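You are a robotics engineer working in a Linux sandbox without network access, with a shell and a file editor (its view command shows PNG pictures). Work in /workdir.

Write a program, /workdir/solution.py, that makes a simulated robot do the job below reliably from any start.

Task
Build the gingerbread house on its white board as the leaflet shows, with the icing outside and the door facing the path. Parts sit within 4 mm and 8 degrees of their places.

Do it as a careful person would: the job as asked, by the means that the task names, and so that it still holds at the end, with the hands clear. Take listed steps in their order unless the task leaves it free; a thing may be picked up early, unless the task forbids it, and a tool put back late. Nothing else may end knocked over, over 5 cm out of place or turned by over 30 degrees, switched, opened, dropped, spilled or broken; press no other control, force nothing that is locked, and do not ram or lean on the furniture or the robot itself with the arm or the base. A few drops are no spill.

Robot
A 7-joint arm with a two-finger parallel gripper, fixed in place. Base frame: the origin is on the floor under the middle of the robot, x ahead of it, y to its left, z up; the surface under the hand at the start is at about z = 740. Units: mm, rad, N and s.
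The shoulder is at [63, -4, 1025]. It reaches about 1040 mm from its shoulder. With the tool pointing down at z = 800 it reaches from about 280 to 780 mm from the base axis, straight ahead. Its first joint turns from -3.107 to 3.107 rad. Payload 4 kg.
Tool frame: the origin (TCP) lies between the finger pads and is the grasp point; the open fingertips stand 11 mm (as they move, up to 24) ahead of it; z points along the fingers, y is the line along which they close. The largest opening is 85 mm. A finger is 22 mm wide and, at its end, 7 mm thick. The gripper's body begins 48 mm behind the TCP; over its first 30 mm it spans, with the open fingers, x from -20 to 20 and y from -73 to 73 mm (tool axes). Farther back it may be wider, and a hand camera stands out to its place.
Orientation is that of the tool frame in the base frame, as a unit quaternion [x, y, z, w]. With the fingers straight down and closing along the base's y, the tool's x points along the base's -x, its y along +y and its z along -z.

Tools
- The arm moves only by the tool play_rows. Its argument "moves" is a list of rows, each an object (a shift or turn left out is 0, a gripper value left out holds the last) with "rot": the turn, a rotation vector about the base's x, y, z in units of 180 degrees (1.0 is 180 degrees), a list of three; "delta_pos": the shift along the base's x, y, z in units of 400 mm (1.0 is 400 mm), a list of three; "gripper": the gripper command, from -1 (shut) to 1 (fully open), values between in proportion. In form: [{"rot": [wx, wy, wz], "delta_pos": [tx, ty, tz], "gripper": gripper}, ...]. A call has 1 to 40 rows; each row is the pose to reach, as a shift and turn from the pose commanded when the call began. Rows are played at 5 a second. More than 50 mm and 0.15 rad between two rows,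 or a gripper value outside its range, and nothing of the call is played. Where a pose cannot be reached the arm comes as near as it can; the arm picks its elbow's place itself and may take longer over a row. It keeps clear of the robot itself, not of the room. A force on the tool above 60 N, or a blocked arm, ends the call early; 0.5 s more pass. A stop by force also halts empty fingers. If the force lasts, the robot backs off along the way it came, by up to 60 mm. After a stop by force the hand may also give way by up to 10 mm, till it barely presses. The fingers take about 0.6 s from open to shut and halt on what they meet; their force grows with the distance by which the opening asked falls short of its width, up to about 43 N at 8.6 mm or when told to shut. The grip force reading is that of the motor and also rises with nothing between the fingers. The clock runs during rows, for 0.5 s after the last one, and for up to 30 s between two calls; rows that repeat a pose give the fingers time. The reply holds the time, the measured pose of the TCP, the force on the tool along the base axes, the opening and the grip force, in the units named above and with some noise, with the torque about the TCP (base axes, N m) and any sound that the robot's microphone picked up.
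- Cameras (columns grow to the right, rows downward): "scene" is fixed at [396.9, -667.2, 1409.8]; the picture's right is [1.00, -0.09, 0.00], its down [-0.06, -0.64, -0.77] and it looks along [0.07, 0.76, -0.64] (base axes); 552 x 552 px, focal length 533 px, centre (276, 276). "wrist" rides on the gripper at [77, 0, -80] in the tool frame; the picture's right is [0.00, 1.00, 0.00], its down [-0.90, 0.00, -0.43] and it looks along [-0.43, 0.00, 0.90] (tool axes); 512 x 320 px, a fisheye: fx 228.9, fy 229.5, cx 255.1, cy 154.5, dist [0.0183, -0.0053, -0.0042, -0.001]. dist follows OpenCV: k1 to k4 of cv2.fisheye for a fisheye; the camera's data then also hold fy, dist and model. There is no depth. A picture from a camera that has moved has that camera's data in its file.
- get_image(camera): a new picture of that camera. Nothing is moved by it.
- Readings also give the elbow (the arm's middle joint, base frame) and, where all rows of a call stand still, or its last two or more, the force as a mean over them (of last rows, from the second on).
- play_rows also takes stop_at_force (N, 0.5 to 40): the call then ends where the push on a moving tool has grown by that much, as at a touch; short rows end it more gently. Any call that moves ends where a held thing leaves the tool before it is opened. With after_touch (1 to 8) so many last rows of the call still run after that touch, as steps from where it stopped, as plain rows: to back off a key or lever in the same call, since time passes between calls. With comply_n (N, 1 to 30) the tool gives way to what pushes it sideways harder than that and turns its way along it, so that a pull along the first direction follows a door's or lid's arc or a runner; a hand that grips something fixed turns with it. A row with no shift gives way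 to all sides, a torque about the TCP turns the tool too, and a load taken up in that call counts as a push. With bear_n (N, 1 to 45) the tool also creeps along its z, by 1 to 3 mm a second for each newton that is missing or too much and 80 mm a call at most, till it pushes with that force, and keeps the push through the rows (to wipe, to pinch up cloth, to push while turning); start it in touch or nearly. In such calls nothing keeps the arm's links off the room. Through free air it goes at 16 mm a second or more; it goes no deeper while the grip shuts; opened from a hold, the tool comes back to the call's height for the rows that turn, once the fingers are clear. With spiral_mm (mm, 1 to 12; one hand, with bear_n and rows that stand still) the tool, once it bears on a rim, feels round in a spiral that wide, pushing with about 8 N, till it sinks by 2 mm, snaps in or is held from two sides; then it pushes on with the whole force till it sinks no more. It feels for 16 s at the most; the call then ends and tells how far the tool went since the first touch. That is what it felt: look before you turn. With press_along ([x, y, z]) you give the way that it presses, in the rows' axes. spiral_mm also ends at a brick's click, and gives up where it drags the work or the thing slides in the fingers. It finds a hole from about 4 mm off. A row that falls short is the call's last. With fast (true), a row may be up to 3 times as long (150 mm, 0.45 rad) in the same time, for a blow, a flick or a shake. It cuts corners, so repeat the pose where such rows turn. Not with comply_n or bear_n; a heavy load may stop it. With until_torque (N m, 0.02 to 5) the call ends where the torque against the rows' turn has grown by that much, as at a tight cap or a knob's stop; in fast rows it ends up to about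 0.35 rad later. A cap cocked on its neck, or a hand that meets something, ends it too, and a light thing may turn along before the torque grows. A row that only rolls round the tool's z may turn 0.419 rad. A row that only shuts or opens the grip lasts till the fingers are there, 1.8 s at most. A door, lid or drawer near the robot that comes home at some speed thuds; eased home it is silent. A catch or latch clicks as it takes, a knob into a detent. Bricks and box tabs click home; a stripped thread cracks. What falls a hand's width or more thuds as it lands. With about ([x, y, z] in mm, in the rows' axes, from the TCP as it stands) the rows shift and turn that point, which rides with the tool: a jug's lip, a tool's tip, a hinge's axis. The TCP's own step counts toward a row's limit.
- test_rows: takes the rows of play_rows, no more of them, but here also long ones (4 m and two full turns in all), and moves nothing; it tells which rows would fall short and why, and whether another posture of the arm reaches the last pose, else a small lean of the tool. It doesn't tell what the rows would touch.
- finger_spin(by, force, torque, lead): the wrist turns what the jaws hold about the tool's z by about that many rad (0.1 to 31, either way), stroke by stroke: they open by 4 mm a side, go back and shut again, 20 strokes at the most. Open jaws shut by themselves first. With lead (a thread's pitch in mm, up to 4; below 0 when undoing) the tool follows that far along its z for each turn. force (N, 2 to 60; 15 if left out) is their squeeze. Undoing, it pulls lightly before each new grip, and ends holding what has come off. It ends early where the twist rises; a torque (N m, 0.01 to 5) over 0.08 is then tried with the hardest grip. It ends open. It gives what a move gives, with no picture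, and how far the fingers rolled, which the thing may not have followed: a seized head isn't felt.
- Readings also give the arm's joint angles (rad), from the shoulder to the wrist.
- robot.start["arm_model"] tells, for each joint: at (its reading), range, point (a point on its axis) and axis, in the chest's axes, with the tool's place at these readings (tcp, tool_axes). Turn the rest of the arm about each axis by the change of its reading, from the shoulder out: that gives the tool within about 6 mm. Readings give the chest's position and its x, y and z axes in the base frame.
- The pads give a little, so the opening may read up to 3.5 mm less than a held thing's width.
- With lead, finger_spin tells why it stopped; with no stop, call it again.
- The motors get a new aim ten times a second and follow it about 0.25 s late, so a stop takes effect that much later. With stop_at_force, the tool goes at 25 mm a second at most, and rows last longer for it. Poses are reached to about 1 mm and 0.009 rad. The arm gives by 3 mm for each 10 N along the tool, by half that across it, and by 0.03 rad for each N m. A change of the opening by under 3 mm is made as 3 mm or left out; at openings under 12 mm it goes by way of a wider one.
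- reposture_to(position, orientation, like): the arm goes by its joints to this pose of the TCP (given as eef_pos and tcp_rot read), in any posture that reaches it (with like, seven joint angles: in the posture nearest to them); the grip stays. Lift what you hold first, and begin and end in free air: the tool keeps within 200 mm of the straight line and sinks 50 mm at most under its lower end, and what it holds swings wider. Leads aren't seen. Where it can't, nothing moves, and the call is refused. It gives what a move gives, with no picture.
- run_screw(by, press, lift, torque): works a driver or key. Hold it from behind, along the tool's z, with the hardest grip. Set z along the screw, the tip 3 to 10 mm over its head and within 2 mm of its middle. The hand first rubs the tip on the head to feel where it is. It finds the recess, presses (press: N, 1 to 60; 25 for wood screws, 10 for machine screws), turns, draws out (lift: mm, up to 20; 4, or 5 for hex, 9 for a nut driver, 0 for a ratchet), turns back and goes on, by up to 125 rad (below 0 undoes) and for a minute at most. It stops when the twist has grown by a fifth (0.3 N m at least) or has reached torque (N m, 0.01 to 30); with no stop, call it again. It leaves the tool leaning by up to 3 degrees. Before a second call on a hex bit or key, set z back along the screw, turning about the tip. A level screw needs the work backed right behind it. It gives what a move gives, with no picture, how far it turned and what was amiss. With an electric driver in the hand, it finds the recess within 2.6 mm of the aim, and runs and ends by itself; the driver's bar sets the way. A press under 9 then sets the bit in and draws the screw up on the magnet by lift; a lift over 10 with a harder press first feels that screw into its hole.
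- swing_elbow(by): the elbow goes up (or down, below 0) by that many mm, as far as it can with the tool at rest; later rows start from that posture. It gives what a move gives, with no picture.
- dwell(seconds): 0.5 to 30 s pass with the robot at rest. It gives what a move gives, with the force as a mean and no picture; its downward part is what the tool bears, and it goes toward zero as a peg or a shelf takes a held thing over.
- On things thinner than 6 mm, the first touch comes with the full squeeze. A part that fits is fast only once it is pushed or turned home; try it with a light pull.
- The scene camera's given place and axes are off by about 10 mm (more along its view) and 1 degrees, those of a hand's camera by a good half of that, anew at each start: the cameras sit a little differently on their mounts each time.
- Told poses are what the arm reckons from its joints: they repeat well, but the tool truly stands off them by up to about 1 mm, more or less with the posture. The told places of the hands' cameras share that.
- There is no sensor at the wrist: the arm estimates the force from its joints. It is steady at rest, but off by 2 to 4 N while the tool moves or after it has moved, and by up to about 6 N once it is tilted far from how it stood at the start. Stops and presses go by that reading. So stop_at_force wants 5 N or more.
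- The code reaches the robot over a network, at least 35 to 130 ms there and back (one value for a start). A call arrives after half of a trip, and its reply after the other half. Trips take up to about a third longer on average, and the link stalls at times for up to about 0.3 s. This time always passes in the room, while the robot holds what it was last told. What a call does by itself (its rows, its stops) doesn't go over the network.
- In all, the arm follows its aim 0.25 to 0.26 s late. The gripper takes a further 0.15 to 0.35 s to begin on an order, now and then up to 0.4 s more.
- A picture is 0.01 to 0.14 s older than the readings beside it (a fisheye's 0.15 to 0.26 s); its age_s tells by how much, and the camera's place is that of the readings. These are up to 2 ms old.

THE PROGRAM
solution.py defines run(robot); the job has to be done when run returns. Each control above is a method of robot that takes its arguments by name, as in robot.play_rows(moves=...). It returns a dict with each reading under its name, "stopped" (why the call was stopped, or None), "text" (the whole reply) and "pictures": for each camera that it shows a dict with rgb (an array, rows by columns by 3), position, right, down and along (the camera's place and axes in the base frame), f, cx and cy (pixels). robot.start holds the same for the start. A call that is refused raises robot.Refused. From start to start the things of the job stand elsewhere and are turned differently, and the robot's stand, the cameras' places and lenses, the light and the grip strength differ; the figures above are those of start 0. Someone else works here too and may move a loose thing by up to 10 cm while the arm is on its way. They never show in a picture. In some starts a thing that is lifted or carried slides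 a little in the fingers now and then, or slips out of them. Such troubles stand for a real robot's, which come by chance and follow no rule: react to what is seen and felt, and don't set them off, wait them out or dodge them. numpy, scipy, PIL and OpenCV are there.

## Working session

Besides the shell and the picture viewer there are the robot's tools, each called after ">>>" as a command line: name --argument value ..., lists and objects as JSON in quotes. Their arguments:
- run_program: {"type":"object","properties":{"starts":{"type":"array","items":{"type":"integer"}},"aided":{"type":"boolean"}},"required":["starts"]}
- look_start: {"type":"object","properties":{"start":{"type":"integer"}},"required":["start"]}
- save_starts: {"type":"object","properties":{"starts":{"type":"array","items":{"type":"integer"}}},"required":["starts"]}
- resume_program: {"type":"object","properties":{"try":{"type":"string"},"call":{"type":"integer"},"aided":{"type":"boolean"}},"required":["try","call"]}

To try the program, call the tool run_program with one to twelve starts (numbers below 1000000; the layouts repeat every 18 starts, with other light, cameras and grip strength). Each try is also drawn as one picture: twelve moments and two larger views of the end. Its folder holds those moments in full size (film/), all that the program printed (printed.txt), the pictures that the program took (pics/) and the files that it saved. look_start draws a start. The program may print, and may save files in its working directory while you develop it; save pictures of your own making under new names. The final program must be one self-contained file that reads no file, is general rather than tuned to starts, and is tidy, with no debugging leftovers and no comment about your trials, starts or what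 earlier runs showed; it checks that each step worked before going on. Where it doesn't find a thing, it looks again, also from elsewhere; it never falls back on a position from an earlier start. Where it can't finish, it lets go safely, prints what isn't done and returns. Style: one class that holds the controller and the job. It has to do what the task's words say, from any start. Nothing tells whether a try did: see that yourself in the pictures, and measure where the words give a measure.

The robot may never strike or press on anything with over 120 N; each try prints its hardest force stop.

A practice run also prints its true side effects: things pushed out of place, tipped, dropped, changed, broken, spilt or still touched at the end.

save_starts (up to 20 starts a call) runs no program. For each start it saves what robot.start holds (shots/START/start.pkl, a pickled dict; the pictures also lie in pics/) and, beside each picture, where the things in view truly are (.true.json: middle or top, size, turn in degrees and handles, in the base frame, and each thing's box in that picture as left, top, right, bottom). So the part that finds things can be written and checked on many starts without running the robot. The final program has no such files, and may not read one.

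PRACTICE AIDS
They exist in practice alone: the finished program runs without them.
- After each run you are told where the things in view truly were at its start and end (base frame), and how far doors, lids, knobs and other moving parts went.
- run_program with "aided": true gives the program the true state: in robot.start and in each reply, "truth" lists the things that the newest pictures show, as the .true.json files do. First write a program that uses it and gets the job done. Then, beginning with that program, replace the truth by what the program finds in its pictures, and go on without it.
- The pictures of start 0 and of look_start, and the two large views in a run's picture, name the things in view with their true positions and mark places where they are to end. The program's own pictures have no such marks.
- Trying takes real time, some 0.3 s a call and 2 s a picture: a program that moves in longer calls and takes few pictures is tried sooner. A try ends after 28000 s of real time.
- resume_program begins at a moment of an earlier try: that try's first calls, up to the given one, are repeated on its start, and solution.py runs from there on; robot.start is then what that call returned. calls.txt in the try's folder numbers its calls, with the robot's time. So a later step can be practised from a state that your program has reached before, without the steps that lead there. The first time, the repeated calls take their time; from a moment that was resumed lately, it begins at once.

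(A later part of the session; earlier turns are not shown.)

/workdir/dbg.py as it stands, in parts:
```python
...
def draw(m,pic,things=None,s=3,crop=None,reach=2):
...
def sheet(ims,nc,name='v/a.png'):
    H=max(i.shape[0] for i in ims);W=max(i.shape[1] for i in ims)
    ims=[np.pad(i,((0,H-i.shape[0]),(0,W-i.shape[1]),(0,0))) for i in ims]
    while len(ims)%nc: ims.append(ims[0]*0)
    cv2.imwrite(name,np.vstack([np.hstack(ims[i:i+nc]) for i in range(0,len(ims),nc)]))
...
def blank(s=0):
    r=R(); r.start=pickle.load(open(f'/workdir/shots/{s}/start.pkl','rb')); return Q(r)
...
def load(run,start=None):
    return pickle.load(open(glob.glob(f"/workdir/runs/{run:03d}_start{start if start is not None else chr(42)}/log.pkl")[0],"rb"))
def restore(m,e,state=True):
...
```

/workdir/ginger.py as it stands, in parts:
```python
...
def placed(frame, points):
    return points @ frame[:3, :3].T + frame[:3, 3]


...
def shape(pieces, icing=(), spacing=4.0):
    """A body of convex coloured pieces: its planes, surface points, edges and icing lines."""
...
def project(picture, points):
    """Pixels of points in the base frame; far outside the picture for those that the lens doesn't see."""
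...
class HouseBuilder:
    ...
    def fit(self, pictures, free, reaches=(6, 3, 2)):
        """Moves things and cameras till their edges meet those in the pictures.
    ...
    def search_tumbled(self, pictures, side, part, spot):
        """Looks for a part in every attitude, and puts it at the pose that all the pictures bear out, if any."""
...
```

```bash
cd /workdir; sed -n 820,1160p ginger.py
```

```text
        pinch, pads = (self.pinch, [0, 1, 0, 0, 0, 0]), part.grasp.pads
        if part.lifted:
            lever = np.cross(placed(part.anchor, part.shape.centre) - pads[:3, 3], fall)[1]
            slides = [pose(*fall * length) @ pads @ pose(pitch=turn) @ np.linalg.inv(pads) @ part.anchor
                      for length in (4, 8, 13, 19, 26) for turn in {0, 7 * np.sign(lever) * (abs(lever) > 15)}]
            self.choose([self.picture] + self.side_view(), part, slides, spread + 0.5 * (spread > 0), pinch)
            spread[:3] = np.hypot(spread[:3] / 2, 1.5 * fall @ part.anchor[:3, :3])
        self.fit([self.picture], [(part, spread), pinch], (7, 4, 2) if part.name == "roof" else (5, 3, 2))

    def check(self, loose):
        """Takes a picture; tells whether a held part is still held, and a loose thing still in its place."""
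        self.picture, part = self.look(), self.held()
        if part and self.reply["finger_gap"] < part.grasp.width - 3.3:
            self.say("dropped", part)
            part.lost = placed(self.where(part), part.shape.centre)
            part.parent = part.local = None
            return False
        found = loose is None or self.track(self.picture, loose, self.side_view() if loose.tumbled else [])
        if part:
            self.check_hold(part)
        return found

    def search(self, picture, thing, centre, span, doubt=1):
        """Looks for a loose thing in a picture, and puts it at the best place if that is sure."""
        before, trials, maps = thing.local, [], self.unexplained(picture, thing)
        for frame in self.candidates(picture, maps, thing, [pose(z=TABLE + thing.height)], centre, span, 6):
            thing.local, spread = frame, self.spread(thing)
            spread[2] = max(spread[2], doubt)
            share = self.fit([picture], [(thing, spread)], (7, 4, 2))[0]
            points, colours, weights = self.probe(picture, thing, True)
            column, row = np.clip(project(picture, points).round().astype(int), 0, np.array(maps.shape[1::-1]) - 1).T
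            likeness = np.where(in_view(picture, project(picture, points)), maps[row, column, colours], 0.35) @ weights
            trials.append((share, likeness, thing.local))
        share, likeness, frame = max(trials, key=lambda trial: trial[0] + trial[1])
        self.say("search", thing, share, likeness, frame)
        sure = min(share - SURE.get(thing.name, 0.6), likeness - 0.45) > max(0.6 - likeness, 0)
        thing.local = frame if sure else before
        return sure

    def say(self, *words):
        pass

    def viewpoint(self, spot, height, roll=None):
        """Takes the wrist camera to where it sees a spot on the table from some height."""
        options, roll = [], self.reply["joint angles"][6] if roll is None else roll
        for yaw, tilt in itertools.product(range(0, 360, 15), (0, -15, -30, 15)):
            tool = pose(yaw=yaw) @ pose(pitch=tilt) @ DOWN
            camera = tool @ CAMERA
            tool[:3, 3] = np.r_[spot[:2], TABLE] + camera[:3, 2] * height / camera[2, 2] - camera[:3, 3]
            if np.isfinite(strain(tool)) and (self.leaflet.local is not None or tool[0, 3] < 640):
                options.append((strain(tool) + 15 * abs(arm_joints(tool)[6] - roll) + abs(tilt + 10) / 2, tool))
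        points = self.obstacles()
        for _, tool in sorted(options, key=lambda option: option[0]):
            if self.room(tool, points, self.reply["finger_gap"], self.held()) > 30:
                return self.travel(tool)
        return False

    def find(self, thing, doubt=1):
        """Looks for a loose thing that isn't where it was thought to be: near there first, then all over."""
        if thing.tumbled:
            return self.rummage(thing, placed(thing.local, thing.shape.centre))
        stack = [other for other in self.roofs + [self.tray]
                 if other.parent is None and other.local is not None and not other.tumbled]

        def views():
            if thing.local is not None:
                yield thing.local[:2, 3], 330
            yield from ((np.array(spot), 400) for spot in SURVEY)
            before = thing.local
            if self.search(self.look("scene"), thing, np.array(SURVEY[0]), (350, 550), 12):
                spot, thing.local = thing.local[:2, 3], before
                yield from ((spot, height) for height in (330, 250))

        for spot, height in views():
            self.viewpoint(spot, height)
            picture = self.look()
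            group = [other for other in stack if other is thing or not self.track(picture, other)] if thing in stack else []
            if thing in self.search_all(picture, group or [thing], spot, doubt):
                return picture
            if thing.local is not None and self.track(picture, thing):
                return picture
        if thing.name in KINDS and thing.local is not None:
            return self.rummage(thing, thing.local[:3, 3])
        raise RuntimeError(f"the {thing.name} is nowhere to be seen")

    def rummage(self, part, lost):
        """Looks for a part that may lie in any way, from two sides: where it was lost, and then elsewhere."""
        part.parent, part.tumbled = None, True
        for spot in [lost[:2]] + [np.array(spot) for spot in SURVEY]:
            part.local, roll = None, np.copysign(1.1, self.reply["joint angles"][6])
            pictures = [self.look() for side in (1, -1) if self.viewpoint(spot, 290, roll * side)]
            for holder in (self.board, self.rack, self.tray) if pictures else ():
                self.track(pictures[-1], holder)
            if pictures and self.search_tumbled(pictures, self.side_view(), part, spot):
                return pictures[-1]
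        raise RuntimeError(f"the {part.name} has fallen and is nowhere to be seen")

    def search_tumbled(self, pictures, side, part, spot):
        """Looks for a part in every attitude, and puts it at the pose that all the pictures bear out, if any."""
        turns = [pose(roll=roll) @ pose(yaw=spin) for roll in range(0, 181, 30)
                 for spin in np.arange(0, 360, 360 / max(4 * round(3 * np.sin(np.radians(roll))), 1))
                 if spin == 0 or part.name != "stick"]
        rests, trials = [resting(part.shape, turn, TABLE + 8) for turn in turns], []
        for picture in pictures:
            others = [other for other in pictures + side if other is not picture]
            for frame in self.candidates(picture, self.unexplained(picture, part), part, rests, spot, (150, 150), 16):
                part.local = frame
                self.fit([picture], [(part, self.spread(part, 8))], (7, 4, 2))
                ray = unit(placed(part.local, part.shape.centre) - (picture.told @ picture.eye.local)[:3, 3])
                depths = []
                for part.local in [pose(*ray * step) @ part.local for step in range(-70, 41, 5)]:
                    depths.append((sum(self.likeness(other, part) for other in others), part.local))
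                part.local = max(depths, key=lambda entry: entry[0])[1]
                share = self.fit(pictures + side, [(part, self.spread(part, 12))], (10, 7, 4, 3, 2))[0]
                likeness = np.mean([self.likeness(other, part) for other in pictures])
                trials.append((share + likeness + 0.05 * (part.local[2, 1] < 0), share, likeness, part.local))
        _, share, likeness, part.local = max(trials, key=lambda trial: trial[0])
        self.say("tumbled", part, share, likeness, part.local, sorted(trial[0] for trial in trials)[-6:])
        if share < 0.55 or share + likeness < 1.15:
            part.local = None
        return part.local is not None

    def search_all(self, picture, things, spot, doubt):
        """Looks for things that may have been moved together, and returns those that were found."""
        before = [thing.local for thing in things]
        for thing in things:
            thing.local = None
        found = [thing for thing in things if self.search(picture, thing, spot, (280, 280), doubt)]
        for thing, local in zip(things, before):
            if thing.local is None:
                thing.local = local
        return found

    def calibrate(self, overview):
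        """Finds how the wrist camera really sits, from views of the board with the hand turned about."""
        eye = self.eyes["wrist"]
        for _ in range(4):
            pictures, middle = [overview], self.board.local[:2, 3]
            self.board.local = pose(*middle, TABLE + self.board.height,
                                    yaw=np.degrees(np.arctan2(self.board.local[1, 0], self.board.local[0, 0])))
            side = np.sign(self.reply["joint angles"][6])
            for height, roll, shift in ((270, 1.8, (-30, 50)), (230, 0, (-60, 0)), (230, -1.8, (-30, -50))):
                if not self.viewpoint(middle + shift, height, roll * side):
                    continue
                pictures.append(self.look())
                others, self.things = self.things, [self.board]
                self.fit(pictures, [(eye, [5, 5, 8, 0.7, 0.7, 0.7]), (self.board, [10, 10, 0, 0, 0, 3])],
                         (20, 12, 6, 3, 2))
                shares = [self.fit([picture], [(eye, [0] * 6)], (2,))[0] for picture in pictures]
                self.things = others
                self.say("calibrate", eye, shares, eye.local, self.board.local)
                if min(shares) < 0.65:
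                    break
            else:
                if len(pictures) > 2:
                    return pictures
            eye.local = np.eye(4)
            overview = self.find(self.board, 12)
        raise RuntimeError("the wrist camera's views of the board don't agree")

    def survey(self):
        """Finds the board and the leaflet, calibrates the wrist camera, and then finds all the rest."""
        self.develop("wrist", self.robot.start["pictures"]["wrist"])
        self.eyes["wrist"].white = None
        overview = self.find(self.board, 12)
        if not self.search(overview, self.leaflet, np.array([820, 100]), (150, 300), 12):
            self.find(self.leaflet, 12)
        pictures = self.calibrate(overview)
        self.fit(pictures, [(self.leaflet, self.spread(self.leaflet))], (8, 4, 2))
        loose = self.roofs + [self.tray, self.chimney, self.rack]
        for spot in SURVEY[1:]:
            if self.viewpoint(spot, 400):
                pictures.append(self.look())
                for thing in loose:
                    if thing.local is None and (thing is self.rack) == (spot is SURVEY[2]):
                        self.search(pictures[-1], thing, np.array(spot), (330, 260))
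        for thing in loose:
            if thing.local is None:
                pictures.append(self.find(thing))
        eye = self.eyes["wrist"]
        self.fit(pictures, [(eye, [2, 2, 2, 0.4, 0.4, 0.4])]
                 + [(thing, self.spread(thing)) for thing in loose + [self.board]], (4, 3, 2))
        self.say("survey", eye.local)

    # Moving

    def note(self, reply):
        self.reply = reply
        self.hand.local = pose(*reply["eef_pos"] + self.bias)
        self.hand.local[:3, :3] = Rotation.from_quat(reply["tcp_rot"]).as_matrix()

    def play(self, poses, **guard):
        """Takes the tool through some poses; tells whether it got to the last one without a stop.

        A guarded move that ends bearing on something takes its push off again.
        """
        arrived = True
        for first in range(0, len(poses), 40):
            here, batch = self.hand.local, poses[first:first + 40]
            rows = [{"delta_pos": ((goal[:3, 3] - here[:3, 3]) / 400).tolist(),
                     "rot": (Rotation.from_matrix(goal[:3, :3] @ here[:3, :3].T).as_rotvec() / np.pi).tolist(),
                     "gripper": 2 * self.opening / 85 - 1} for goal in batch]
            self.note(self.robot.play_rows(moves=rows, **guard))
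            lag = offset(self.hand.local, batch[-1])
            if self.reply["stopped"] or not near(self.hand.local, batch[-1], 8, 3):
                self.say("short", self.reply["stopped"], self.reply["force"], lag)
                arrived = False
            if guard and not self.reply["stopped"] and np.linalg.norm(lag[:3]) > 2:
                self.say("relax", self.reply["force"], lag)
                self.play([self.hand.local @ nudge(-lag)] * 3)
            if not arrived:
                break
        return arrived

    def move(self, goal, step=20, **guard):
        return self.play(straight(self.hand.local, goal, step) + [goal], **guard)

    def set_opening(self, opening):
        if opening != self.opening:
            self.opening = opening
            self.play([self.hand.local] * 6)

    def route(self, start, goal):
        """A clear way between two tool poses, high enough for things that get moved: across, and then down."""
        points, gap, load = self.obstacles(), self.reply["finger_gap"], self.held()
        ends = [(tool[:3, 3], self.room(tool, points, gap, load)) for tool in (start, goal)]
        floor = self.obstacles(self.leaflet)[:, 2].max(initial=TABLE) + 10
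        if np.linalg.norm((goal - start)[:2, 3]) < 60:
            floor = TABLE

        def clear(poses, margin, growth):
            return all(self.room(tool, points, gap, load)
                       > min([margin] + [room - 2 + growth * np.linalg.norm(tool[:3, 3] - end) for end, room in ends])
                       for tool in poses[::4] + poses)

        def lifts(tool):
            found = []
            for lifted in [tool] + [raised(tool, height) for height in range(30, 241, 30)]:
                if arm_joints(lifted) is None or (found and not clear(straight(found[-1], lifted, 10), 3, 0)):
                    break
                found.append(lifted)
            return [(30 * k + 4 * max(floor - self.underside(lifted, gap, load), 0), found[:k + 1])
                    for k, lifted in enumerate(found)]

        pairs = sorted(itertools.product(lifts(start), lifts(goal)), key=lambda pair: pair[0][0] + pair[1][0])
        for margin, drawn_in in itertools.product((22, 10), (0, 0.4, 0.8)):
            for (_, up), (_, down) in pairs:
                crossing = [arm_joints(up[-1]), arm_joints(down[-1])]
                if drawn_in:
                    crossing.insert(1, np.mean(crossing, 0) + drawn_in * np.array([0, -0.8, 0, 0.8, 0, 0, 0]))
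                if crossing[1][3] < 2.4 and clear(swing(crossing, 3), margin, margin / 100):
                    return [[tool for a, b in zip(leg[:-1], leg[1:]) for tool in straight(a, b, 36)]
                            for leg in (up + up[-1:] + swing(crossing), down[::-1])]
        return None

    def unwind(self):
        """Brings the arm, well above the table, back into the posture for which the ways are planned."""
        rest = pose(480, 0, 1050, yaw=90 if self.hand.local[1, 0] < 0 else -90) @ DOWN
        self.play(sum(self.route(self.hand.local, rest) or [], []))
        if self.hand.local[2, 3] > 980:
            self.say("unwind", self.hand.local, self.reply["joint angles"])
            self.note(self.robot.reposture_to(
                position=rest[:3, 3].tolist(), orientation=Rotation.from_matrix(rest[:3, :3]).as_quat().tolist(),
                like=arm_joints(rest).tolist()))

    def travel(self, goal, halt=False):
        """Goes to a tool pose, or with halt only as far as the last way down; tells whether it got there."""
        for attempt in range(3):
            if attempt == 2 or (self.reply["joint angles"][5] < 0 and not near(self.hand.local, goal, 200, 30)):
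                self.unwind()
            legs = self.route(self.hand.local, goal)
            if legs is None:
                self.say("no route", self.hand.local, goal)
                return False
            way = legs[0] if halt else legs[0] + legs[1]
            if self.play(way + way[-1:] * 2):
                return True
            if self.reply["stopped"]:
                return False
        return False

    def approach(self, loose, aim):
        """Comes down to a pose beside a loose thing in stages, and follows the thing in a picture at each."""
        for stage in range(4):
            arrived = self.travel(aim(), halt=stage == 0)
            if not self.check(loose) or not arrived:
                return False
            if near(self.hand.local, aim(), 4, 4):
                return True
        return False

    # Planning

    def grasps(self, part):
        """Tool poses in the part's axes, each with its openings and a price for being awkward."""
        for (x, z, price), yaw, tilt in itertools.product(part.pivots, part.yaws, range(-60, 61, 10)):
            extra, price = 0, price + abs(tilt) * 0.5 + tilt ** 2 / 100
            if part.name == "roof":
                z = 9 + 11 * abs(np.sin(np.radians(tilt))) + part.depth * np.cos(np.radians(tilt))
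                price += 12 * abs(np.cos(np.radians(yaw))) + 15 * (abs(tilt) > 40)
            if part.name == "chimney" and yaw % 180:
                extra, price = 17, price + 15
            pads = pose(z=FINGERTIP - part.depth)
            yield SimpleNamespace(
                tool=pose(x, 0, z, yaw=yaw) @ pose(pitch=tilt) @ DOWN @ np.linalg.inv(pads), pads=pads, price=price,
                gap=part.gap + extra, grip=part.grip, width=part.width, release=part.width + 11 + extra,
                hover=part.hover, spare=part.spare, slack=part.slack, rim=False)

    def rim_grasps(self, part, source):
        """Grasps for a part that lies: the fingers' lowest corners go down beside it, nearly to what it lies on."""
        for (z, axis, width, depth), side, tilt in itertools.product(part.rims, (1, -1), (0, 30, -30, 45, -45, 60, -60)):
            across = source[:3, axis] * side
            if abs(across[2]) < 0.6:
                down, tool = unit(across * across[2] - VERTICAL), pose(*placed(source, np.array([0, 0, z])))
                tool[:3, :3] = np.c_[np.cross(across, down), across, down]
                corner = np.array([-11 * np.sign(tilt), 0, fingertip(width)])
                held = tool @ pose(z=depth, pitch=tilt) @ pose(*-corner)
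                yield SimpleNamespace(
                    tool=np.linalg.inv(source) @ held, pads=pose(*offset(held, tool)[:3]), price=70 + abs(tilt) / 4,
                    gap=min(width + 22, 85), grip=0, width=7, release=min(max(width + 11, 30), 85),
                    hover=70, spare=LIFT, slack=[1.5, 1.5, 1.5, 3, 3, 3 * (part.name != "stick")], rim=True)

    def options(self, part, source, targets):
        """The grasps with which the arm can both take a part and set it at one of the targets, the easiest first."""
        found = []
        for grasp in itertools.chain(self.grasps(part), self.rim_grasps(part, source) if source[2, 2] < 0.7 else ()):
            price = grasp.price + max(strain(above(source, z) @ grasp.tool) for z in (0, grasp.hover)) / 2
            for number, target in enumerate(targets if np.isfinite(price) else []):
                total = price + max(strain(above(target, z) @ grasp.tool) for z in (0, part.foot + 25))
                if np.isfinite(total):
                    roll = arm_joints(target @ grasp.tool)[6] - arm_joints(source @ grasp.tool)[6]
                    found.append(SimpleNamespace(**dict(vars(grasp), price=total + 1.5 * abs(roll), target=number)))
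        return sorted(found, key=lambda grasp: grasp.price)

    def plan(self, part, targets, source=None):
        """The easiest such grasp that also keeps the hand off everything else, or None."""
        source, points = self.where(part) if source is None else source, self.obstacles(part)
        for grasp in self.options(part, source, targets):
            if all(self.room(above(frame, z) @ grasp.tool, points, gap) > 5 for z in (6 * grasp.rim, 20, 40)
                   for frame, gap in ((targets[grasp.target], grasp.release), (source, grasp.gap))):
                return grasp
```

```bash
cd /workdir; sed -n 1160,1460p ginger.py; cat dev.py; cat dbg.py; cat ev.py; cat mkfinal.py
```

```text
                return grasp
        return None

    def targets(self, part, holder, seat):
        return [self.where(holder) @ seat @ pose(yaw=turn) for turn in part.turns]

    def easiest(self, parts, places):
        """The part and place to go on with, such that the other part of its kind has an easy way too."""
        prices = [[getattr(self.plan(part, self.targets(part, self.board, place)), "price", 500) for place in places]
                  for part in parts]
        order = min(itertools.permutations(range(len(parts))),
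                    key=lambda order: sum(prices[i][j] for i, j in enumerate(order)))
        first = min(range(len(parts)), key=lambda i: prices[i][order[i]])
        return parts[first], places[order[first]]

    def shifts(self, holder, part, place):
        """Poses of a holder, a little way off and clear of the other things, that bring a part within reach."""
        before, others, found = holder.local, self.obstacles(*self.family(holder)), []
        margin = min(8, gap_to(holder.shape, placed(np.linalg.inv(before), others)) - 1)
        for heading, length, turn in itertools.product(range(90, 271, 30), (20, 40), range(-20, 21, 10)):
            holder.local = pose(*pose(yaw=heading)[:2, 0] * length) @ before @ pose(yaw=turn)
            if all(gap_to(holder.shape, placed(np.linalg.inv(frame), others)) > margin
                   for frame in straight(before, holder.local, 15)):
                for grasp in self.options(part, self.where(part), self.targets(part, self.board, place))[:1]:
                    found.append((grasp.price + abs(turn) / 2 + length / 5, holder.local))
        holder.local = before
        return [goal for _, goal in sorted(found, key=lambda entry: entry[0])]

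    def stands(self, part):
        """Seats in which a part can be gripped anew, in groups: free origins, then standing, then lying on the table."""
        kind = [other for other in self.parts if other.name == part.name]
        origins = [self.origins[other.number] for other in kind if other.number in self.origins]
        yield [(holder, seat @ pose(yaw=yaw)) for holder, seat in origins for yaw in (0, 180)[:1 + part.tumbled]
               if not any(near(self.where(holder) @ seat, self.where(other), 20, 181) for other in kind)]
        if part.tumbled:
            source, points = self.where(part), self.obstacles(part)[:, :2]
            spots = [spot for spot in np.array(box(range(440, 801, 30), range(-330, 481, 30), [0]), float)
                     if np.linalg.norm(points - spot[:2], axis=1).min() > part.shape.radius + 8]
            spots = sorted(spots, key=lambda spot: np.linalg.norm(spot - source[:3, 3]))[:30:5]
            for turns in (part.stands, [pose(roll=np.copysign(90, source[2, 1]))] * (part.name != "roof")):
                yield [(None, pose(*spot, yaw=yaw) @ resting(part.shape, turn, TABLE))
                       for spot, yaw, turn in itertools.product(spots, range(0, 360, 45), turns)]

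    # Handling

    def reach(self, part, grasp):
        """Brings the open fingers round a part; if it wasn't where it was thought to be, finds it anew."""
        self.set_opening(grasp.gap)
        loose = part.parent or part
        if self.approach(loose, lambda: above(self.where(part), grasp.hover) @ grasp.tool):
            if part.parent:
                self.review([self.picture], part)
                self.fit([self.picture], [(part, part.play)], (5, 3, 2))
            tool, clear = (above(self.where(part), height) @ grasp.tool for height in (0, grasp.hover))
            if self.move(clear) and self.move(tool, 5, stop_at_force=8) and self.check(loose):
                if near(tool, self.where(part) @ grasp.tool, 3, 4):
                    return True
            self.move(clear, 8)
        self.find(loose)
        return False

    def grip(self, part, grasp):
        """Closes the fingers on a part, and sets it straight if it leans; tells whether it is in them."""
        if not self.reach(part, grasp):
            return False
        if part.name == "roof":
            self.set_opening(23)
            frame, self.opening = self.where(part), grasp.grip
            self.play([frame @ pose(z=1.2 * k) @ grasp.tool for k in range(2, 8)])
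            part.local = part.local @ pose(z=offset(frame, self.hand.local @ np.linalg.inv(grasp.tool))[2] - 2)
        self.set_opening(grasp.grip)
        if part.parent and self.misplaced(part) and rise(part.seat, part.anchor) < 3.5:
            self.move(self.where(part.parent) @ part.seat @ grasp.tool, 1.5, stop_at_force=15)
            part.local = part.seat
        pinch = grasp.tool @ grasp.pads
        error = offset(pinch, np.linalg.inv(self.where(part)) @ self.hand.local @ grasp.pads)
        self.say("gripped", part, self.reply["finger_gap"], self.reply["gripper_force"], error)
        error *= [1, 0, 1, 1, 1, 1] if grasp.rim or part.name in ("roof", "stick") else [1, 0, 1, 0, 1, 0]
        part.parent, part.grasp, part.lifted = self.hand, grasp, False
        part.local = part.anchor = grasp.pads @ np.linalg.inv(pinch @ nudge(error))
        self.check(None)
        part.anchor, part.lifted = part.local, True
        return part.parent is self.hand

    def take(self, part, grasp, origin):
        """Lifts a part clear of its origin; one that slides too far in the fingers is set down again."""
        if not self.grip(part, grasp):
            return False
        source = self.where(origin[0]) @ origin[1]
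        self.move(pose(*way_up(source) * LIFT) @ self.hand.local, 8)
        if not self.check(None):
            return False
        if part.name == "roof" or grasp.rim:
            part.anchor = part.local
        if rise(source, self.where(part)) > LIFT - grasp.spare:
            return True
        if self.sink(part, *origin) or self.put(part, *origin):
            self.release(part, *origin)
        return False

    def over(self, part, holder, seat, height, aside=0):
        """The tool pose that has the held part some height short of a seat."""
        return above(self.where(holder) @ pose(y=-aside) @ seat, height) @ np.linalg.inv(part.local)

    def sink(self, part, holder, seat):
        """Lowers a held part into a seat, and stirs it if it catches on the rim; tells whether it is home."""
        def short():
            return rise(self.where(holder) @ seat, self.where(part))

        for radius in (1, 1.8, None):
            self.move(self.over(part, holder, seat, -1), 1.5, stop_at_force=9)
            if short() > 2.5:
                self.check(holder)
            if part.parent is not self.hand:
                return False
            self.say("sunk", part, offset(self.where(holder) @ seat, self.where(part)), self.reply["force"])
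            if short() < 2.5 or short() > part.foot + 2 or radius is None or holder is None:
                return short() < (2.5 if radius and holder else 6)
            circle = arc(0, 0, radius, 0, 720, 17, squash=0.7)
            self.play([self.over(part, holder, seat @ pose(x, y), short() - 1.5 - 0.2 * k)
                       for k, (x, y) in enumerate(circle)], stop_at_force=16)

    def put(self, part, holder, seat, aside=0):
        """Brings a held part home into a seat; tells whether it is there."""
        for _ in range(4):
            if not self.approach(holder, lambda: self.over(part, holder, seat, part.foot + 25, aside)):
                if part.parent is not self.hand or holder is None:
                    return False
                self.find(holder)
                continue
            if holder is self.board and part.name in ("wall", "door gable", "roof") and any(
                    self.misplaced(other) for other in self.family(holder)[1:]):
                return False
            self.move(self.over(part, holder, seat, part.foot + 25), 1.5)
            if self.move(self.over(part, holder, seat, part.foot + 4), 4, stop_at_force=8) and self.check(holder):
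                self.say("entry", part, offset(self.where(holder) @ seat, self.where(part)))
                self.move(self.over(part, holder, seat, part.foot + 3), 1.5)
                if self.sink(part, holder, seat):
                    return True
            if part.parent is not self.hand:
                return False
            self.move(self.over(part, holder, seat, part.foot + 25), 8)
        return False

    def release(self, part, holder, seat):
        """Lets go of a part in its seat, backs off and looks whether it has stayed there."""
        part.lost = placed(self.where(part), part.shape.centre)
        self.settle(part, holder, seat)
        clear = pose(*way_up(self.where(part)) * part.grasp.hover) @ self.hand.local
        self.set_opening(part.grasp.release)
        self.move(clear, 10)
        if not (self.check(part.parent or part) and (part.parent is None or self.present(part))):
            self.recover(part, [(holder, seat)])

    def recover(self, part, seats):
        """Looks for a part that has left the fingers: in these seats, and then wherever it may have fallen."""
        self.set_opening(max(self.opening, part.gap))
        for holder, seat in seats:
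            self.settle(part, holder, seat)
            if part.parent and np.linalg.norm(self.where(part)[:2, 3] - part.lost[:2]) < 100:
                if not (self.viewpoint(self.where(part)[:2, 3], 280) and self.check(holder)):
                    self.picture = self.find(holder)
                if self.present(part):
                    return
        self.rummage(part, part.lost)

    def shift(self, holder, part, place):
        """Slides a holder a little, by a part that stands in it, to bring a part or its place within reach."""
        handles = [other for other in self.parts
                   if holder and other.parent is holder and other.name in ("wall", "door gable", "window gable")]
        for goal in self.shifts(holder, part, place) if handles and not holder.shifted else []:
            plans = [(self.plan(handle, [goal @ handle.seat]), handle) for handle in handles]
            plans = sorted((entry for entry in plans if entry[0]), key=lambda entry: entry[0].price)
            for grasp, handle in plans[:1]:
                self.say("shift", holder, holder.local, goal, handle, grasp.price)
                if self.grip(handle, grasp):
                    way = straight(self.hand.local, goal @ np.linalg.inv(holder.local) @ self.hand.local, 2.5, 1)
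                    self.play(way + way[-1:], stop_at_force=25)
                    holder.local, holder.shifted = self.where(handle) @ np.linalg.inv(handle.seat), True
                    self.release(handle, holder, handle.seat)
                return True
        return False

    def carry(self, part, grasp, holder, seat, aside=0):
        """One try at taking a part to a seat; if that fails, the part is left where it came from."""
        self.say("carry", part, grasp.price, grasp.tool, self.where(holder) @ seat)
        origin = (part.parent, part.seat) if part.parent else (None, part.local)
        if part.name == "roof" and not part.tumbled:
            origin = self.tray, np.linalg.inv(self.tray.local) @ part.local
        self.origins.setdefault(part.number, origin)
        seats = [origin]
        if self.take(part, grasp, origin):
            seats.insert(0, (holder, seat @ pose(yaw=part.turns[grasp.target])))
            for (holder, seat), side_step in zip(seats, (aside, 0)):
                if part.parent is self.hand and self.put(part, holder, seat, side_step):
                    self.release(part, holder, seat)
        if part.parent is self.hand:
            raise RuntimeError(f"the {part.name} goes neither into its place nor back")
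        if part.local is None:
            self.recover(part, seats)

    def relay(self, part, place):
        """Moves a part to a seat from which the arm gets on better with it; tells whether there is one."""
        goals = self.targets(part, self.board, place)
        for rank, seats in enumerate(self.stands(part)):
            frames, ways = [self.where(holder) @ seat for holder, seat in seats], []
            for frame, (holder, seat) in zip(frames, seats):
                grasp = self.plan(part, [frame])
                onward = grasp and self.plan(part, goals, frame)
                if onward or (grasp and rank == 0):
                    ways.append((grasp.price + getattr(onward, "price", 500), grasp, holder, seat))
            if ways:
                self.carry(part, *min(ways, key=lambda way: way[0])[1:])
                return True
            goals += frames[:16]
        return False

    # The job

    def install(self, part, place, aside):
        """One try at taking a part to its place, or at bringing the two within the arm's reach."""
        grasp = self.plan(part, self.targets(part, self.board, place))
        if grasp:
            self.carry(part, grasp, self.board, place, aside)
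        elif not (self.shift(part.parent, part, place) or self.relay(part, place) or self.shift(self.board, part, place)):
            raise RuntimeError(f"the arm can't take the {part.name} to its place")

    def straighten(self):
        """Sets right the parts on the board that lean or aren't right down."""
        for _ in range(3):
            for part in self.family(self.board)[1:]:
                grasp = self.misplaced(part) and self.plan(part, [self.board.local @ part.seat])
                if grasp:
                    self.say("straighten", part, offset(part.seat, part.anchor), grasp.price)
                    if self.grip(part, grasp):
                        if rise(self.board.local @ part.seat, self.where(part)) > 3.5:
                            self.move(self.over(part, self.board, part.seat, part.foot + 3), 1.5, stop_at_force=15)
                            self.sink(part, self.board, part.seat)
                        self.release(part, self.board, part.seat)
                    elif part.local is None:
                        self.recover(part, [(self.board, part.seat)])

    def carry_out(self, name, places, aside):
        """Does one step of the leaflet."""
        for _ in range(7 * len(places) + 1):
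            self.straighten()
            kind = [part for part in self.parts if part.name == name]
            taken = [part.seat[:3, 3] for part in kind if part.parent is self.board]
            free = [place for place in places if not any(np.allclose(place[:3, 3], spot) for spot in taken)]
            if not free:
                return
            self.install(*self.easiest([part for part in kind if part.parent is not self.board], free), aside)
        raise RuntimeError(f"the {name} doesn't get to its place")

    def inspect(self):
        """Looks the house over from above and from the side; tells whether all is as it should be."""
        if not (self.viewpoint(placed(self.board.local, np.array([0, -30, 0])), 300) and self.check(self.board)):
            self.picture = self.find(self.board)
        pictures, doubtful = [self.picture] + self.side_view(), []
        for part in self.parts:
            self.review(pictures, part)
            share = self.support(pictures, part, [part.seat @ pose(*step) for step in 10 * np.eye(3)])
            self.say("inspect", part, share)
            if share < 0.4 and part.name in ("roof", "chimney", "tree", "stick"):
                doubtful.append(part)
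        for part in doubtful:
            self.recover(part, [(self.board, part.seat)])
        return not self.undone()

    def undone(self):
        return [part.name for part in self.parts if part.parent is not self.board or self.misplaced(part)]

    def let_go(self):
        """Sets a held part down on whatever is under it, and takes the hand up."""
        part = self.held()
        if part:
            self.move(pose(z=TABLE - self.underside(self.hand.local, part.gap, part)) @ self.hand.local, 5,
                      stop_at_force=6)
            self.set_opening(part.gap + 17)
            part.parent = part.local = None
        self.move(raised(self.hand.local, max(1000 - self.hand.local[2, 3], 30)), 15, stop_at_force=15)

    def build(self):
        try:
            if self.rack.local is None:
                self.survey()
            for _ in range(3):
                for step in STEPS:
                    self.carry_out(*step)
                if self.inspect():
                    break
        except (RuntimeError, self.robot.Refused) as reason:
            print(f"Stopped: {reason}.")
            self.let_go()
        print("Not done: " + ", ".join(self.undone()) + "." if self.undone() else "The house is built.")


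def run(robot):
    HouseBuilder(robot).build()
import ginger,pickle,traceback,sys,time,copy,os,json,glob
import numpy as np
from ginger import *
from truth import NAMES,tpose
np.set_printoptions(suppress=True,precision=2,linewidth=200)
def p6(T): return np.r_[T[:3,3],Rotation.from_matrix(T[:3,:3]).as_euler('xyz',degrees=True)]
class Counted:
    def __init__(s,robot): s._r=robot; s.n=0; s.start=robot.start; s.Refused=robot.Refused
    def __getattr__(s,k):
        f=getattr(s._r,k)
        def g(**kw):
            s.n+=1; o=f(**kw)
            for line in o.get('text','').split('\n'):
                if any(w in line.lower() for w in('sound','heard','thud','click','crack','left','slip')) : print('   TEXT',s.n,line[:200])
            return o
        return g
class Dev(HouseBuilder):
    def __init__(s,robot):
        s.log=[];s.truth=None;s.t0=time.time();s.last={}
        super().__init__(Counted(robot))
    def state(s):
        return [(None if t.parent is None else getattr(t.parent,'number',-1),t.local) for t in s.things],{k:(e.local,e.white) for k,e in s.eyes.items()},s.bias.copy(),s.pinch.local,s.opening,[(t.seat,t.anchor) for t in s.things],{k:(getattr(h,'number',None),l) for k,(h,l) in s.origins.items()}
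    def look(s,camera='wrist'):
        o=s.robot.get_image(camera=camera); d=o['pictures'][camera]
        f=sys._getframe(1); h=s.held()
        while f.f_code.co_name=='check': f=f.f_back
        pic=s.develop(camera,d)
        d=dict(d); d['rgb']=np.asarray(d['rgb'],np.uint8)
        s.log.append(dict(tag=f.f_code.co_name,call=s.robot.n,camera=camera,data=d,truth=o.get('truth'),reply={k:v for k,v in s.reply.items() if k not in('pictures','truth')},state=s.state(),lifted=getattr(h,'lifted',False)))
        if camera=='wrist' or f.f_code.co_name!='side_view': print(f"#{len(s.log)-1} c{s.robot.n} t={s.reply['clock']:.0f} {f.f_code.co_name} {camera} real={time.time()-s.t0:.0f} q={np.array(s.reply['joint angles']).round(1)}")
        for t in camera=='wrist' and o.get('truth') or []:
            n=NAMES.get(t['name'])
            if n is None: continue
            c=[x for x in s.things if x.name==n and s.where(x) is not None]
            if not c or n=='leaflet': continue
            x=min(c,key=lambda x:np.linalg.norm(placed(s.where(x),x.shape.centre)-t['centre']))
            e=placed(s.where(x),x.shape.centre)-t['centre']
            if x is h or np.linalg.norm(e)>4 and np.linalg.norm(e-s.last.get(x.number,0))>2: print('     TRUTH',n,t['centre'],t['yaw'],t['tilt'],'mine-true',e.round(1))
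            s.last[x.number]=e
        return pic
    def say(s,*w):
        o=[]
        for x in w:
            if isinstance(x,SimpleNamespace): o.append(x.name)
            elif isinstance(x,np.ndarray) and x.shape==(4,4): o.append(str(p6(x)))
            elif isinstance(x,np.ndarray) and x.shape==(6,): o.append(str(np.r_[x[:3],np.degrees(x[3:])]))
            elif isinstance(x,float): o.append(f'{x:.2f}')
            elif isinstance(x,list): o.append(str(np.array(x)))
            else: o.append(str(x).replace('\n',' | '))
        print('  ',*o)
def run(robot):
    out=sys.stdout; sys.stdout=open('dev.txt','w',buffering=1)
    b=Dev(robot)
    if robot.start['clock']>1:
        r,i=json.load(open('/workdir/resume.json'))
        e=pickle.load(open(f'/workdir/runs/{r}/log.pkl','rb'))[i]
        th,eyes,b.bias,b.pinch.local,b.opening,more,orig=e['state']; b.origins={k:(None if h is None else b.things[h],l) for k,(h,l) in orig.items()}; b.robot.n=e['call']
        for t,(p,l),(t.seat,t.anchor) in zip(b.things,th,more): t.parent=None if p is None else b.hand if p==-1 else b.things[p]; t.local=l
        for k,(l,w) in eyes.items(): b.eyes[k].local=l; b.eyes[k].white=w
        for t in b.parts: t.lifted=True
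    try:
        if os.path.exists('/workdir/hook.py'): exec(open('/workdir/hook.py').read(),dict(globals(),b=b,robot=b.robot))
        else: b.build()
    except Exception: traceback.print_exc(file=sys.stdout); b.look()
    b.look('scene')
    pickle.dump(b.log,open('log.pkl','wb'))
    sys.stdout.flush(); sys.stdout=out
    print(*[l for l in open('dev.txt').read().split('\n') if l[:1] not in '# '][-3:])
import pickle,glob,sys
from ginger import *
import ginger
from truth import *
np.set_printoptions(suppress=True,precision=2,linewidth=200)
def p6(T): return np.r_[T[:3,3],Rotation.from_matrix(T[:3,:3]).as_euler('xyz',degrees=True)]
def o6(x): return np.r_[x[:3],np.degrees(x[3:])]
def draw(m,pic,things=None,s=3,crop=None,reach=2):
    im=np.clip(pic.rgb[...,::-1]*200,0,255).astype(np.uint8); im=cv2.resize(im,None,fx=s,fy=s,interpolation=cv2.INTER_CUBIC)
    if things is None: things=[t for t in m.things if m.where(t) is not None]
    k=m.marks(pic,things,reach) if things else None
    if k is not None:
        met=(k.merit*(np.abs(k.spot)<1)).max(1)>0.2
        for p,tr,ok in zip(k.pixels,k.trust,met):
            cv2.circle(im,tuple((((p+.5)*s-.5)*16).astype(int)),int(16*1.2),(255,0,0) if not ok else (0,255,255) if tr<1 else (0,200,0),-1,cv2.LINE_AA,4)
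    if crop: im=im[int(crop[1]*s):int(crop[3]*s),int(crop[0]*s):int(crop[2]*s)]
    return im
def sheet(ims,nc,name='v/a.png'):
    H=max(i.shape[0] for i in ims);W=max(i.shape[1] for i in ims)
    ims=[np.pad(i,((0,H-i.shape[0]),(0,W-i.shape[1]),(0,0))) for i in ims]
    while len(ims)%nc: ims.append(ims[0]*0)
    cv2.imwrite(name,np.vstack([np.hstack(ims[i:i+nc]) for i in range(0,len(ims),nc)]))
class R: pass
class Q(HouseBuilder):
    def say(s,*w):
        o=[]
        for x in w:
            if isinstance(x,SimpleNamespace): o.append(x.name)
            elif isinstance(x,np.ndarray) and x.shape==(4,4): o.append(str(p6(x)))
            elif isinstance(x,np.ndarray) and x.shape==(6,): o.append(str(o6(x)))
            elif isinstance(x,float): o.append(f'{x:.2f}')
            elif isinstance(x,list): o.append(str(np.array(x)))
            else: o.append(str(x))
        print('  ',*o)
def blank(s=0):
    r=R(); r.start=pickle.load(open(f'/workdir/shots/{s}/start.pkl','rb')); return Q(r)
def world(s,truth=True):
    m=blank(s); T=layout(s)
    if truth:
        for t in m.things:
            if t.parent is None and t.name in T: t.local=T[t.name].pop(0)
    m.p0={k:m.develop(k,v) for k,v in m.robot.start['pictures'].items()}
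    return m
def load(run,start=None):
    return pickle.load(open(glob.glob(f"/workdir/runs/{run:03d}_start{start if start is not None else chr(42)}/log.pkl")[0],"rb"))
def restore(m,e,state=True):
    m.note(e['reply'])
    th,eyes,mount=e['state'][:3]
    if state:
        for t,(p,l) in zip(m.things,th):
            t.parent=None if p is None else m.hand if p==-1 else m.things[p]; t.local=l
        for k,(l,w) in eyes.items(): m.eyes[k].local=l; m.eyes[k].white=w
    if state and len(e['state'])>5:
        m.bias=mount.copy()
        for t,(t.seat,t.anchor) in zip(m.things,e['state'][5]): pass
    elif state:
        for t in m.things: t.seat=t.anchor=t.local
    if state and len(e['state'])>3: m.pinch.local,m.opening=e['state'][3:5]
    return m.develop(e['camera'],e['data'])
def show(run,start,idx,nc=2,s=2,over=True,crop=None):
    L=load(run,start); m=blank(0); ims=[]
    for i in idx:
        p=restore(m,L[i]); ims.append(draw(m,p,None if over else [],s=s,crop=crop)); cv2.putText(ims[-1],str(i),(5,25),0,.8,(0,255,255),2)
    sheet(ims,nc)
if __name__=='__main__':
    a=sys.argv; idx=[int(x) for x in a[3].split(',')]
    show(int(a[1]),int(a[2]),idx,nc=2 if len(idx)<=4 else 3,s=2 if len(idx)<=4 else 1.25,over=len(a)<5)
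import sys,re,glob
run=int(sys.argv[1])
for s in sys.argv[2:]:
    f=glob.glob(f'runs/{run:03d}_start{s}/dev.txt')[0]
    print('=====',f); cur=''; shown=True
    for l in open(f):
        l=l.rstrip()
        if l.startswith('#'):
            cur=' '.join(l.split()[:4]); shown=False
            continue
        w=l.split()
        if not w: continue
        keep=w[0] in('search','carry','shift','straighten','dropped','TEXT','no','Stopped:','Not','The','Traceback','File') or (w[0]=='choose' and 'True' in l) or not l.startswith(' ')
        if w[0]=='short': keep=True; l=re.sub(r'stopped in row (\d+): the force on the tool changed by as much.*got','touch',l)
        if w[0]=='track':
            m=re.search(r'track (\w+) ([\d.]+) ([\d.]+)',l); keep=float(m[2])<0.62 and float(m[2])>0 or 0<float(m[3])<0.44
        if w[0]=='present':
            m=re.search(r'([\d.]+) ([\d.]+) \[',l); keep=float(m[1])+float(m[2])<1.3
        if w[0]=='side': keep=float(w[1])<0.7; l=l.split('[')[0]
        if w[0]=='sunk':
            v=[float(x) for x in re.search(r'\[(.*?)\]',l)[1].split()]; keep=v[2]>2.5
        if w[0]=='carry': l=l.split('[')[0]
        if w[0]=='search' and int(cur[1:].split()[0])<7: keep=False
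        if keep:
            print(('' if shown else cur).ljust(26),re.sub(r'\s+',' ',l)[:150]); shown=True
import re,ast,sys
s=open('ginger.py').read()
s=s.replace('''    def say(self, *words):
        pass

''','')
s=s.replace('''            if self.rack.local is None:
                self.survey()
''','''            self.survey()
''')
s=re.sub(r'\n *self\.say\(.*\)(?=\n)','',s)
assert 'say(' not in s
t=ast.parse(s)
out=sys.argv[1] if len(sys.argv)>1 else 'final.py'
open(out,'w').write(s)
print(out,len(s.split('\n')),'lines; too long:',[i+1 for i,l in enumerate(s.split('\n')) if len(l)>120])
# unused locals / names
for f in ast.walk(t):
    if isinstance(f,ast.FunctionDef):
        st={n.id for n in ast.walk(f) if isinstance(n,ast.Name) and isinstance(n.ctx,ast.Store)}|{a.arg for a in f.args.args}
        ld={n.id for n in ast.walk(f) if isinstance(n,ast.Name) and isinstance(n.ctx,ast.Load)}
        u=st-ld-{'_','self'}
        if u: print('unused in',f.name,u)
        if len(re.findall(r'\b'+f.name+r'\b',s))<2 and f.name not in('run','__init__'): print('never called',f.name)
for n in t.body:
    if isinstance(n,ast.Assign):
        for x in ast.walk(n.targets[0]):
            if isinstance(x,ast.Name) and len(re.findall(r'\b'+x.id+r'\b',s))<2: print('unused const',x.id)
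```

```bash
cd /workdir; python - <<'E'
from dbg import *
for s,idx in ((26,range(86,104)),(23,range(84,98)),(27,range(136,150))):
    L=load(22,s)
    print('start',s,len(L))
    for i in idx:
        if i>=len(L): break
        e=L[i]
        tr=[(t['name'],t['centre'],t.get('yaw'),t.get('tilt')) for t in (e['truth'] or []) if ('chimney' in t['name'] if s!=23 else 'roof' in t['name'])]
        print(i,e['tag'],e['call'],e['camera'],np.round(e['data']['position']),tr)
E
cat truth.py; cat show.py; cat ed.py
```

```text
start 26 117
86 release 187 wrist [ 608.  135. 1006.] [('gingerbread chimney', [775.0, -76.0, 767.0], 118.0, 0)]
87 side_view 188 scene [ 360. -665. 1394.] [('gingerbread chimney', [775.0, -76.0, 767.0], 118.0, 0)]
88 approach 191 wrist [ 802. -128. 1049.] [('gingerbread chimney', [775.0, -76.0, 767.0], 118.0, 0)]
89 approach 193 wrist [ 803. -128.  930.] [('gingerbread chimney', [775.0, -76.0, 767.0], 118.0, 0)]
90 reach 196 wrist [ 802. -128.  894.] [('gingerbread chimney', [775.0, -76.0, 767.0], 118.0, 0)]
91 grip 198 wrist [ 803. -128.  894.] [('gingerbread chimney', [775.0, -76.0, 768.0], 119.0, 0)]
92 take 200 wrist [ 804. -128.  922.] [('gingerbread chimney', [775.0, -76.0, 796.0], 119.0, 0)]
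93 side_view 201 scene [ 360. -665. 1394.] [('gingerbread chimney', [775.0, -76.0, 796.0], 119.0, 0)]
94 approach 203 wrist [ 803. -128. 1041.] [('gingerbread chimney', [812.0, -62.0, 749.0], 113.0, 89)]
95 recover 206 wrist [ 660. -162. 1020.] [('gingerbread chimney', [812.0, -62.0, 749.0], 113.0, 89)]
96 side_view 207 scene [ 360. -665. 1394.] [('gingerbread chimney', [812.0, -62.0, 749.0], 113.0, 89)]
97 find 209 wrist [ 575. -276. 1070.] [('gingerbread chimney', [812.0, -62.0, 749.0], 113.0, 89)]
98 approach 212 wrist [773.  32. 974.] [('gingerbread chimney', [812.0, -62.0, 749.0], 113.0, 89)]
99 approach 214 wrist [762.  35. 885.] [('gingerbread chimney', [812.0, -62.0, 749.0], 113.0, 89)]
100 find 216 wrist [ 605.  139. 1070.] [('gingerbread chimney', [812.0, -62.0, 749.0], 113.0, 89)]
101 find 218 wrist [ 304.  241. 1139.] [('gingerbread chimney', [812.0, -62.0, 749.0], 113.0, 89)]
102 approach 221 wrist [ 834.  -88. 1018.] [('gingerbread chimney', [812.0, -62.0, 749.0], 113.0, 89)]
103 find 223 wrist [ 840.  -74. 1071.] [('gingerbread chimney', [812.0, -62.0, 749.0], 113.0, 89)]
start 23 99
84 grip 189 wrist [ 494. -182.  910.] [('gingerbread roof', [595.0, 141.0, 851.0], -57.0, 40), ('gingerbread roof', [494.0, -181.0, 774.0], -63.0, 0), ('roof rack', [605.0, -133.0, 748.0], -88.0, 0)]
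85 take 191 wrist [ 494. -182.  937.] [('gingerbread roof', [595.0, 141.0, 851.0], -57.0, 40), ('gingerbread roof', [494.0, -181.0, 802.0], -63.0, 0), ('roof rack', [605.0, -133.0, 748.0], -88.0, 0)]
86 side_view 192 scene [  90.  732. 1376.] [('gingerbread roof', [595.0, 141.0, 851.0], -57.0, 40), ('gingerbread roof', [494.0, -181.0, 802.0], -63.0, 0), ('roof rack', [605.0, -133.0, 748.0], -88.0, 0)]
87 approach 195 wrist [ 758.  247. 1072.] [('gingerbread roof', [595.0, 141.0, 851.0], -57.0, 40), ('gingerbread roof', [684.0, 200.0, 969.0], 123.0, 39), ('roof rack', [605.0, -133.0, 748.0], -88.0, 0)]
88 side_view 196 scene [  90.  732. 1376.] [('gingerbread roof', [595.0, 141.0, 851.0], -57.0, 40), ('gingerbread roof', [684.0, 200.0, 969.0], 123.0, 39), ('roof rack', [605.0, -133.0, 748.0], -88.0, 0)]
89 approach 198 wrist [760. 248. 980.] [('gingerbread roof', [595.0, 141.0, 851.0], -57.0, 40), ('gingerbread roof', [736.0, 240.0, 773.0], 127.0, 128), ('roof rack', [605.0, -133.0, 748.0], -88.0, 0)]
90 recover 201 wrist [ 658.  316. 1020.] [('gingerbread roof', [595.0, 141.0, 851.0], -57.0, 40), ('gingerbread roof', [735.0, 240.0, 773.0], 127.0, 126), ('roof rack', [605.0, -133.0, 748.0], -88.0, 0)]
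91 find 203 wrist [ 498.  392. 1070.] [('gingerbread roof', [595.0, 141.0, 851.0], -57.0, 40), ('gingerbread roof', [735.0, 240.0, 773.0], 127.0, 126)]
92 side_view 204 scene [  90.  732. 1376.] [('gingerbread roof', [595.0, 141.0, 851.0], -57.0, 40), ('gingerbread roof', [735.0, 240.0, 773.0], 127.0, 126)]
93 find 206 wrist [ 422.   91. 1070.] [('gingerbread roof', [595.0, 141.0, 851.0], -57.0, 40), ('gingerbread roof', [735.0, 240.0, 773.0], 127.0, 126), ('roof rack', [605.0, -133.0, 748.0], -88.0, 0)]
94 find 208 wrist [ 358.  312. 1140.] [('gingerbread roof', [595.0, 141.0, 851.0], -57.0, 40), ('gingerbread roof', [735.0, 240.0, 773.0], 127.0, 126)]
95 find 210 wrist [ 512.   99. 1140.] [('gingerbread roof', [595.0, 141.0, 851.0], -57.0, 40), ('gingerbread roof', [735.0, 240.0, 773.0], 127.0, 126), ('roof rack', [605.0, -133.0, 748.0], -88.0, 0)]
96 find 212 wrist [ 230.  469. 1140.] [('gingerbread roof', [595.0, 141.0, 851.0], -57.0, 40), ('gingerbread roof', [735.0, 240.0, 773.0], 127.0, 126)]
97 views 213 scene [  90.  732. 1376.] [('gingerbread roof', [595.0, 141.0, 851.0], -57.0, 40), ('gingerbread roof', [735.0, 240.0, 773.0], 127.0, 126)]
start 27 203
136 approach 300 wrist [ 490.  162. 1029.] [('gingerbread chimney', [491.0, 254.0, 903.0], 179.0, 26)]
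137 approach 302 wrist [490. 162. 939.] [('gingerbread chimney', [491.0, 254.0, 813.0], 179.0, 26)]
138 find 307 wrist [ 537.    8. 1070.] [('gingerbread chimney', [569.0, 125.0, 969.0], 165.0, 39)]
139 approach 309 wrist [ 490.  161. 1028.] [('gingerbread chimney', [490.0, 253.0, 900.0], 180.0, 25)]
140 approach 311 wrist [490. 162. 938.] [('gingerbread chimney', [491.0, 255.0, 810.0], 180.0, 27)]
141 find 316 wrist [ 499.  143. 1034.] [('gingerbread chimney', [454.0, 293.0, 762.0], -93.0, 119)]
142 approach 318 wrist [490. 160. 939.] [('gingerbread chimney', [454.0, 293.0, 762.0], -93.0, 119)]
143 reach 321 wrist [490. 162. 895.] [('gingerbread chimney', [454.0, 293.0, 762.0], -93.0, 119)]
144 grip 323 wrist [490. 162. 895.] [('gingerbread chimney', [454.0, 293.0, 762.0], -93.0, 119)]
145 take 325 wrist [490. 162. 923.] [('gingerbread chimney', [454.0, 293.0, 762.0], -93.0, 119)]
146 side_view 326 scene [ 412.  600. 1529.] [('gingerbread chimney', [454.0, 293.0, 762.0], -93.0, 119)]
147 approach 328 wrist [ 627.    0. 1085.] [('gingerbread chimney', [454.0, 293.0, 762.0], -93.0, 119)]
148 side_view 329 scene [ 412.  600. 1529.] [('gingerbread chimney', [454.0, 293.0, 762.0], -93.0, 119)]
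149 approach 331 wrist [626.   3. 934.] [('gingerbread chimney', [454.0, 293.0, 762.0], -93.0, 119)]
import json,glob,pickle,numpy as np
from ginger import *
NAMES={'slotted house board':'board','wall rack':'rack','roof rack':'tray','leaflet':'leaflet','gingerbread window gable':'window gable','gingerbread door gable':'door gable','gingerbread wall':'wall','gingerbread fir tree':'tree','gingerbread roof':'roof','gingerbread chimney':'chimney','peppermint stick':'stick'}
CZ={'board':-10,'rack':-8,'tray':-8,'window gable':50.6,'door gable':50.6,'wall':26.5,'tree':28,'roof':12,'chimney':27.5,'stick':35}
def tpose(t):
    n=NAMES[t['name']]; c=t['centre']
    if n=='leaflet': return pose(c[0],c[1],740,yaw=t['yaw'])@pose(y=-96.5)
    return pose(*c,yaw=t['yaw'])@pose(z=-CZ[n])
def layout(s):
    T={};seen=[]
    for f in sorted(glob.glob(f'/workdir/shots/{s}/pics/*.true.json')):
        d=json.load(open(f)); d=d if isinstance(d,list) else d.get('things',d)
        for t in d:
            k=(t['name'],tuple(t['centre']))
            if k not in seen: seen.append(k); T.setdefault(NAMES[t['name']],[]).append(tpose(t))
    if 'rack' not in T: T['rack']=[T['door gable'][0]@pose(y=-60)]
    if 'tray' not in T:
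        a,b=T['stick']; m=a.copy(); m[:3,3]=(a[:3,3]+b[:3,3])/2; m[2,3]=756; T['tray']=[m@pose(y=-125)]
    return T
from dbg import *
# show.py run:start:idx ...   (first arg 'no' = without overlay)
a=sys.argv[1:]; over=True
if a[0]=='no': over=False; a=a[1:]
m=blank(0); ims=[]; cache={}
s=2 if len(a)<=4 else 1.25
for x in a:
    r,st,i=map(int,x.split(':'))
    if (r,st) not in cache: cache={(r,st):load(r,st)}
    p=restore(m,cache[r,st][i]); ims.append(draw(m,p,None if over else [],s=s)); cv2.putText(ims[-1],x,(5,25),0,.8,(0,255,255),2)
sheet(ims,2 if len(a)<=4 else 3)
class Ed:
    def __init__(s,f='ginger.py'): s.f=f; s.s=open(f).read()
    def rep(s,a,b,n=1):
        assert s.s.count(a)==n,(s.s.count(a),a)
        s.s=s.s.replace(a,b)
    def between(s,a,b,new):
        i=s.s.index(a); j=s.s.index(b,i) if b else len(s.s)
        s.s=s.s[:i]+new+s.s[j:]
    def __enter__(s): return s
    def __exit__(s,t,*a):
        if t is None: open(s.f,'w').write(s.s)
```

```bash
cd /workdir; cat > t40.py <<'E'
from dbg import *
import time
def test(s,idx,side,name,spot,k=0):
    L=load(22,s); m=blank(0)
    pics=[restore(m,L[i]) for i in idx]
    sd=[restore(m,L[side])] if side else []
    part=[t for t in m.parts if t.name==name][k]
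    part.parent=None; part.local=None; part.tumbled=True
    for t in m.parts:
        if t.parent is m.hand: t.parent=t.local=None
    if sd:
        print('side',m.fit(sd,[(m.eyes['scene'],[10,10,15,1,1,1])],(24,14,8,4,2,2)))
    t0=time.time()
    ok=m.search_tumbled(pics,sd,part,np.array(spot,float))
    print(s,ok,time.time()-t0,None if not ok else placed(part.local,part.shape.centre))
    return [draw(m,p,[part] if ok else [],s=2) for p in pics]
ims=test(26,(95,97),96,'chimney',(775,-76))
ims+=test(23,(90,91),92,'roof',(690,200),int(sys.argv[1]))
sheet(ims,2)
E
python t40.py 0
```

```text
side [np.float64(0.9062091977368343)]
   tumbled chimney 0.47 0.91 [ 829.41  -49.06  757.   -121.58   23.21  106.25] [1.36 1.37 1.37 1.4  1.42 1.43]
26 False 16.14107370376587 None
side [np.float64(0.8777253196116918)]
   tumbled roof 0.86 0.90 [ 743.99  244.77  779.13 -125.39   -0.45  126.66] [1.72 1.72 1.73 1.81 1.81 1.81]
23 True 32.1160352230072 [736.02 238.9  772.35]
```

```bash
cd /workdir; python - <<'E'
from dbg import *
L=load(22,26); m=blank(0)
ims=[]
for i in (95,97,96,102):
    p=restore(m,L[i])
    c=project(p,np.array([[812,-62,749.]]))[0]
    print(c)
    x,y=int(c[0]),int(c[1])
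    im=draw(m,p,[],s=6,crop=(max(x-45,0),max(y-45,0),x+45,y+45))
    ims.append(im)
sheet(ims,2)
E
```

```text
[123.84  57.66]
[247.21 174.91]
[414.09 299.4 ]
[245.4  123.27]
```

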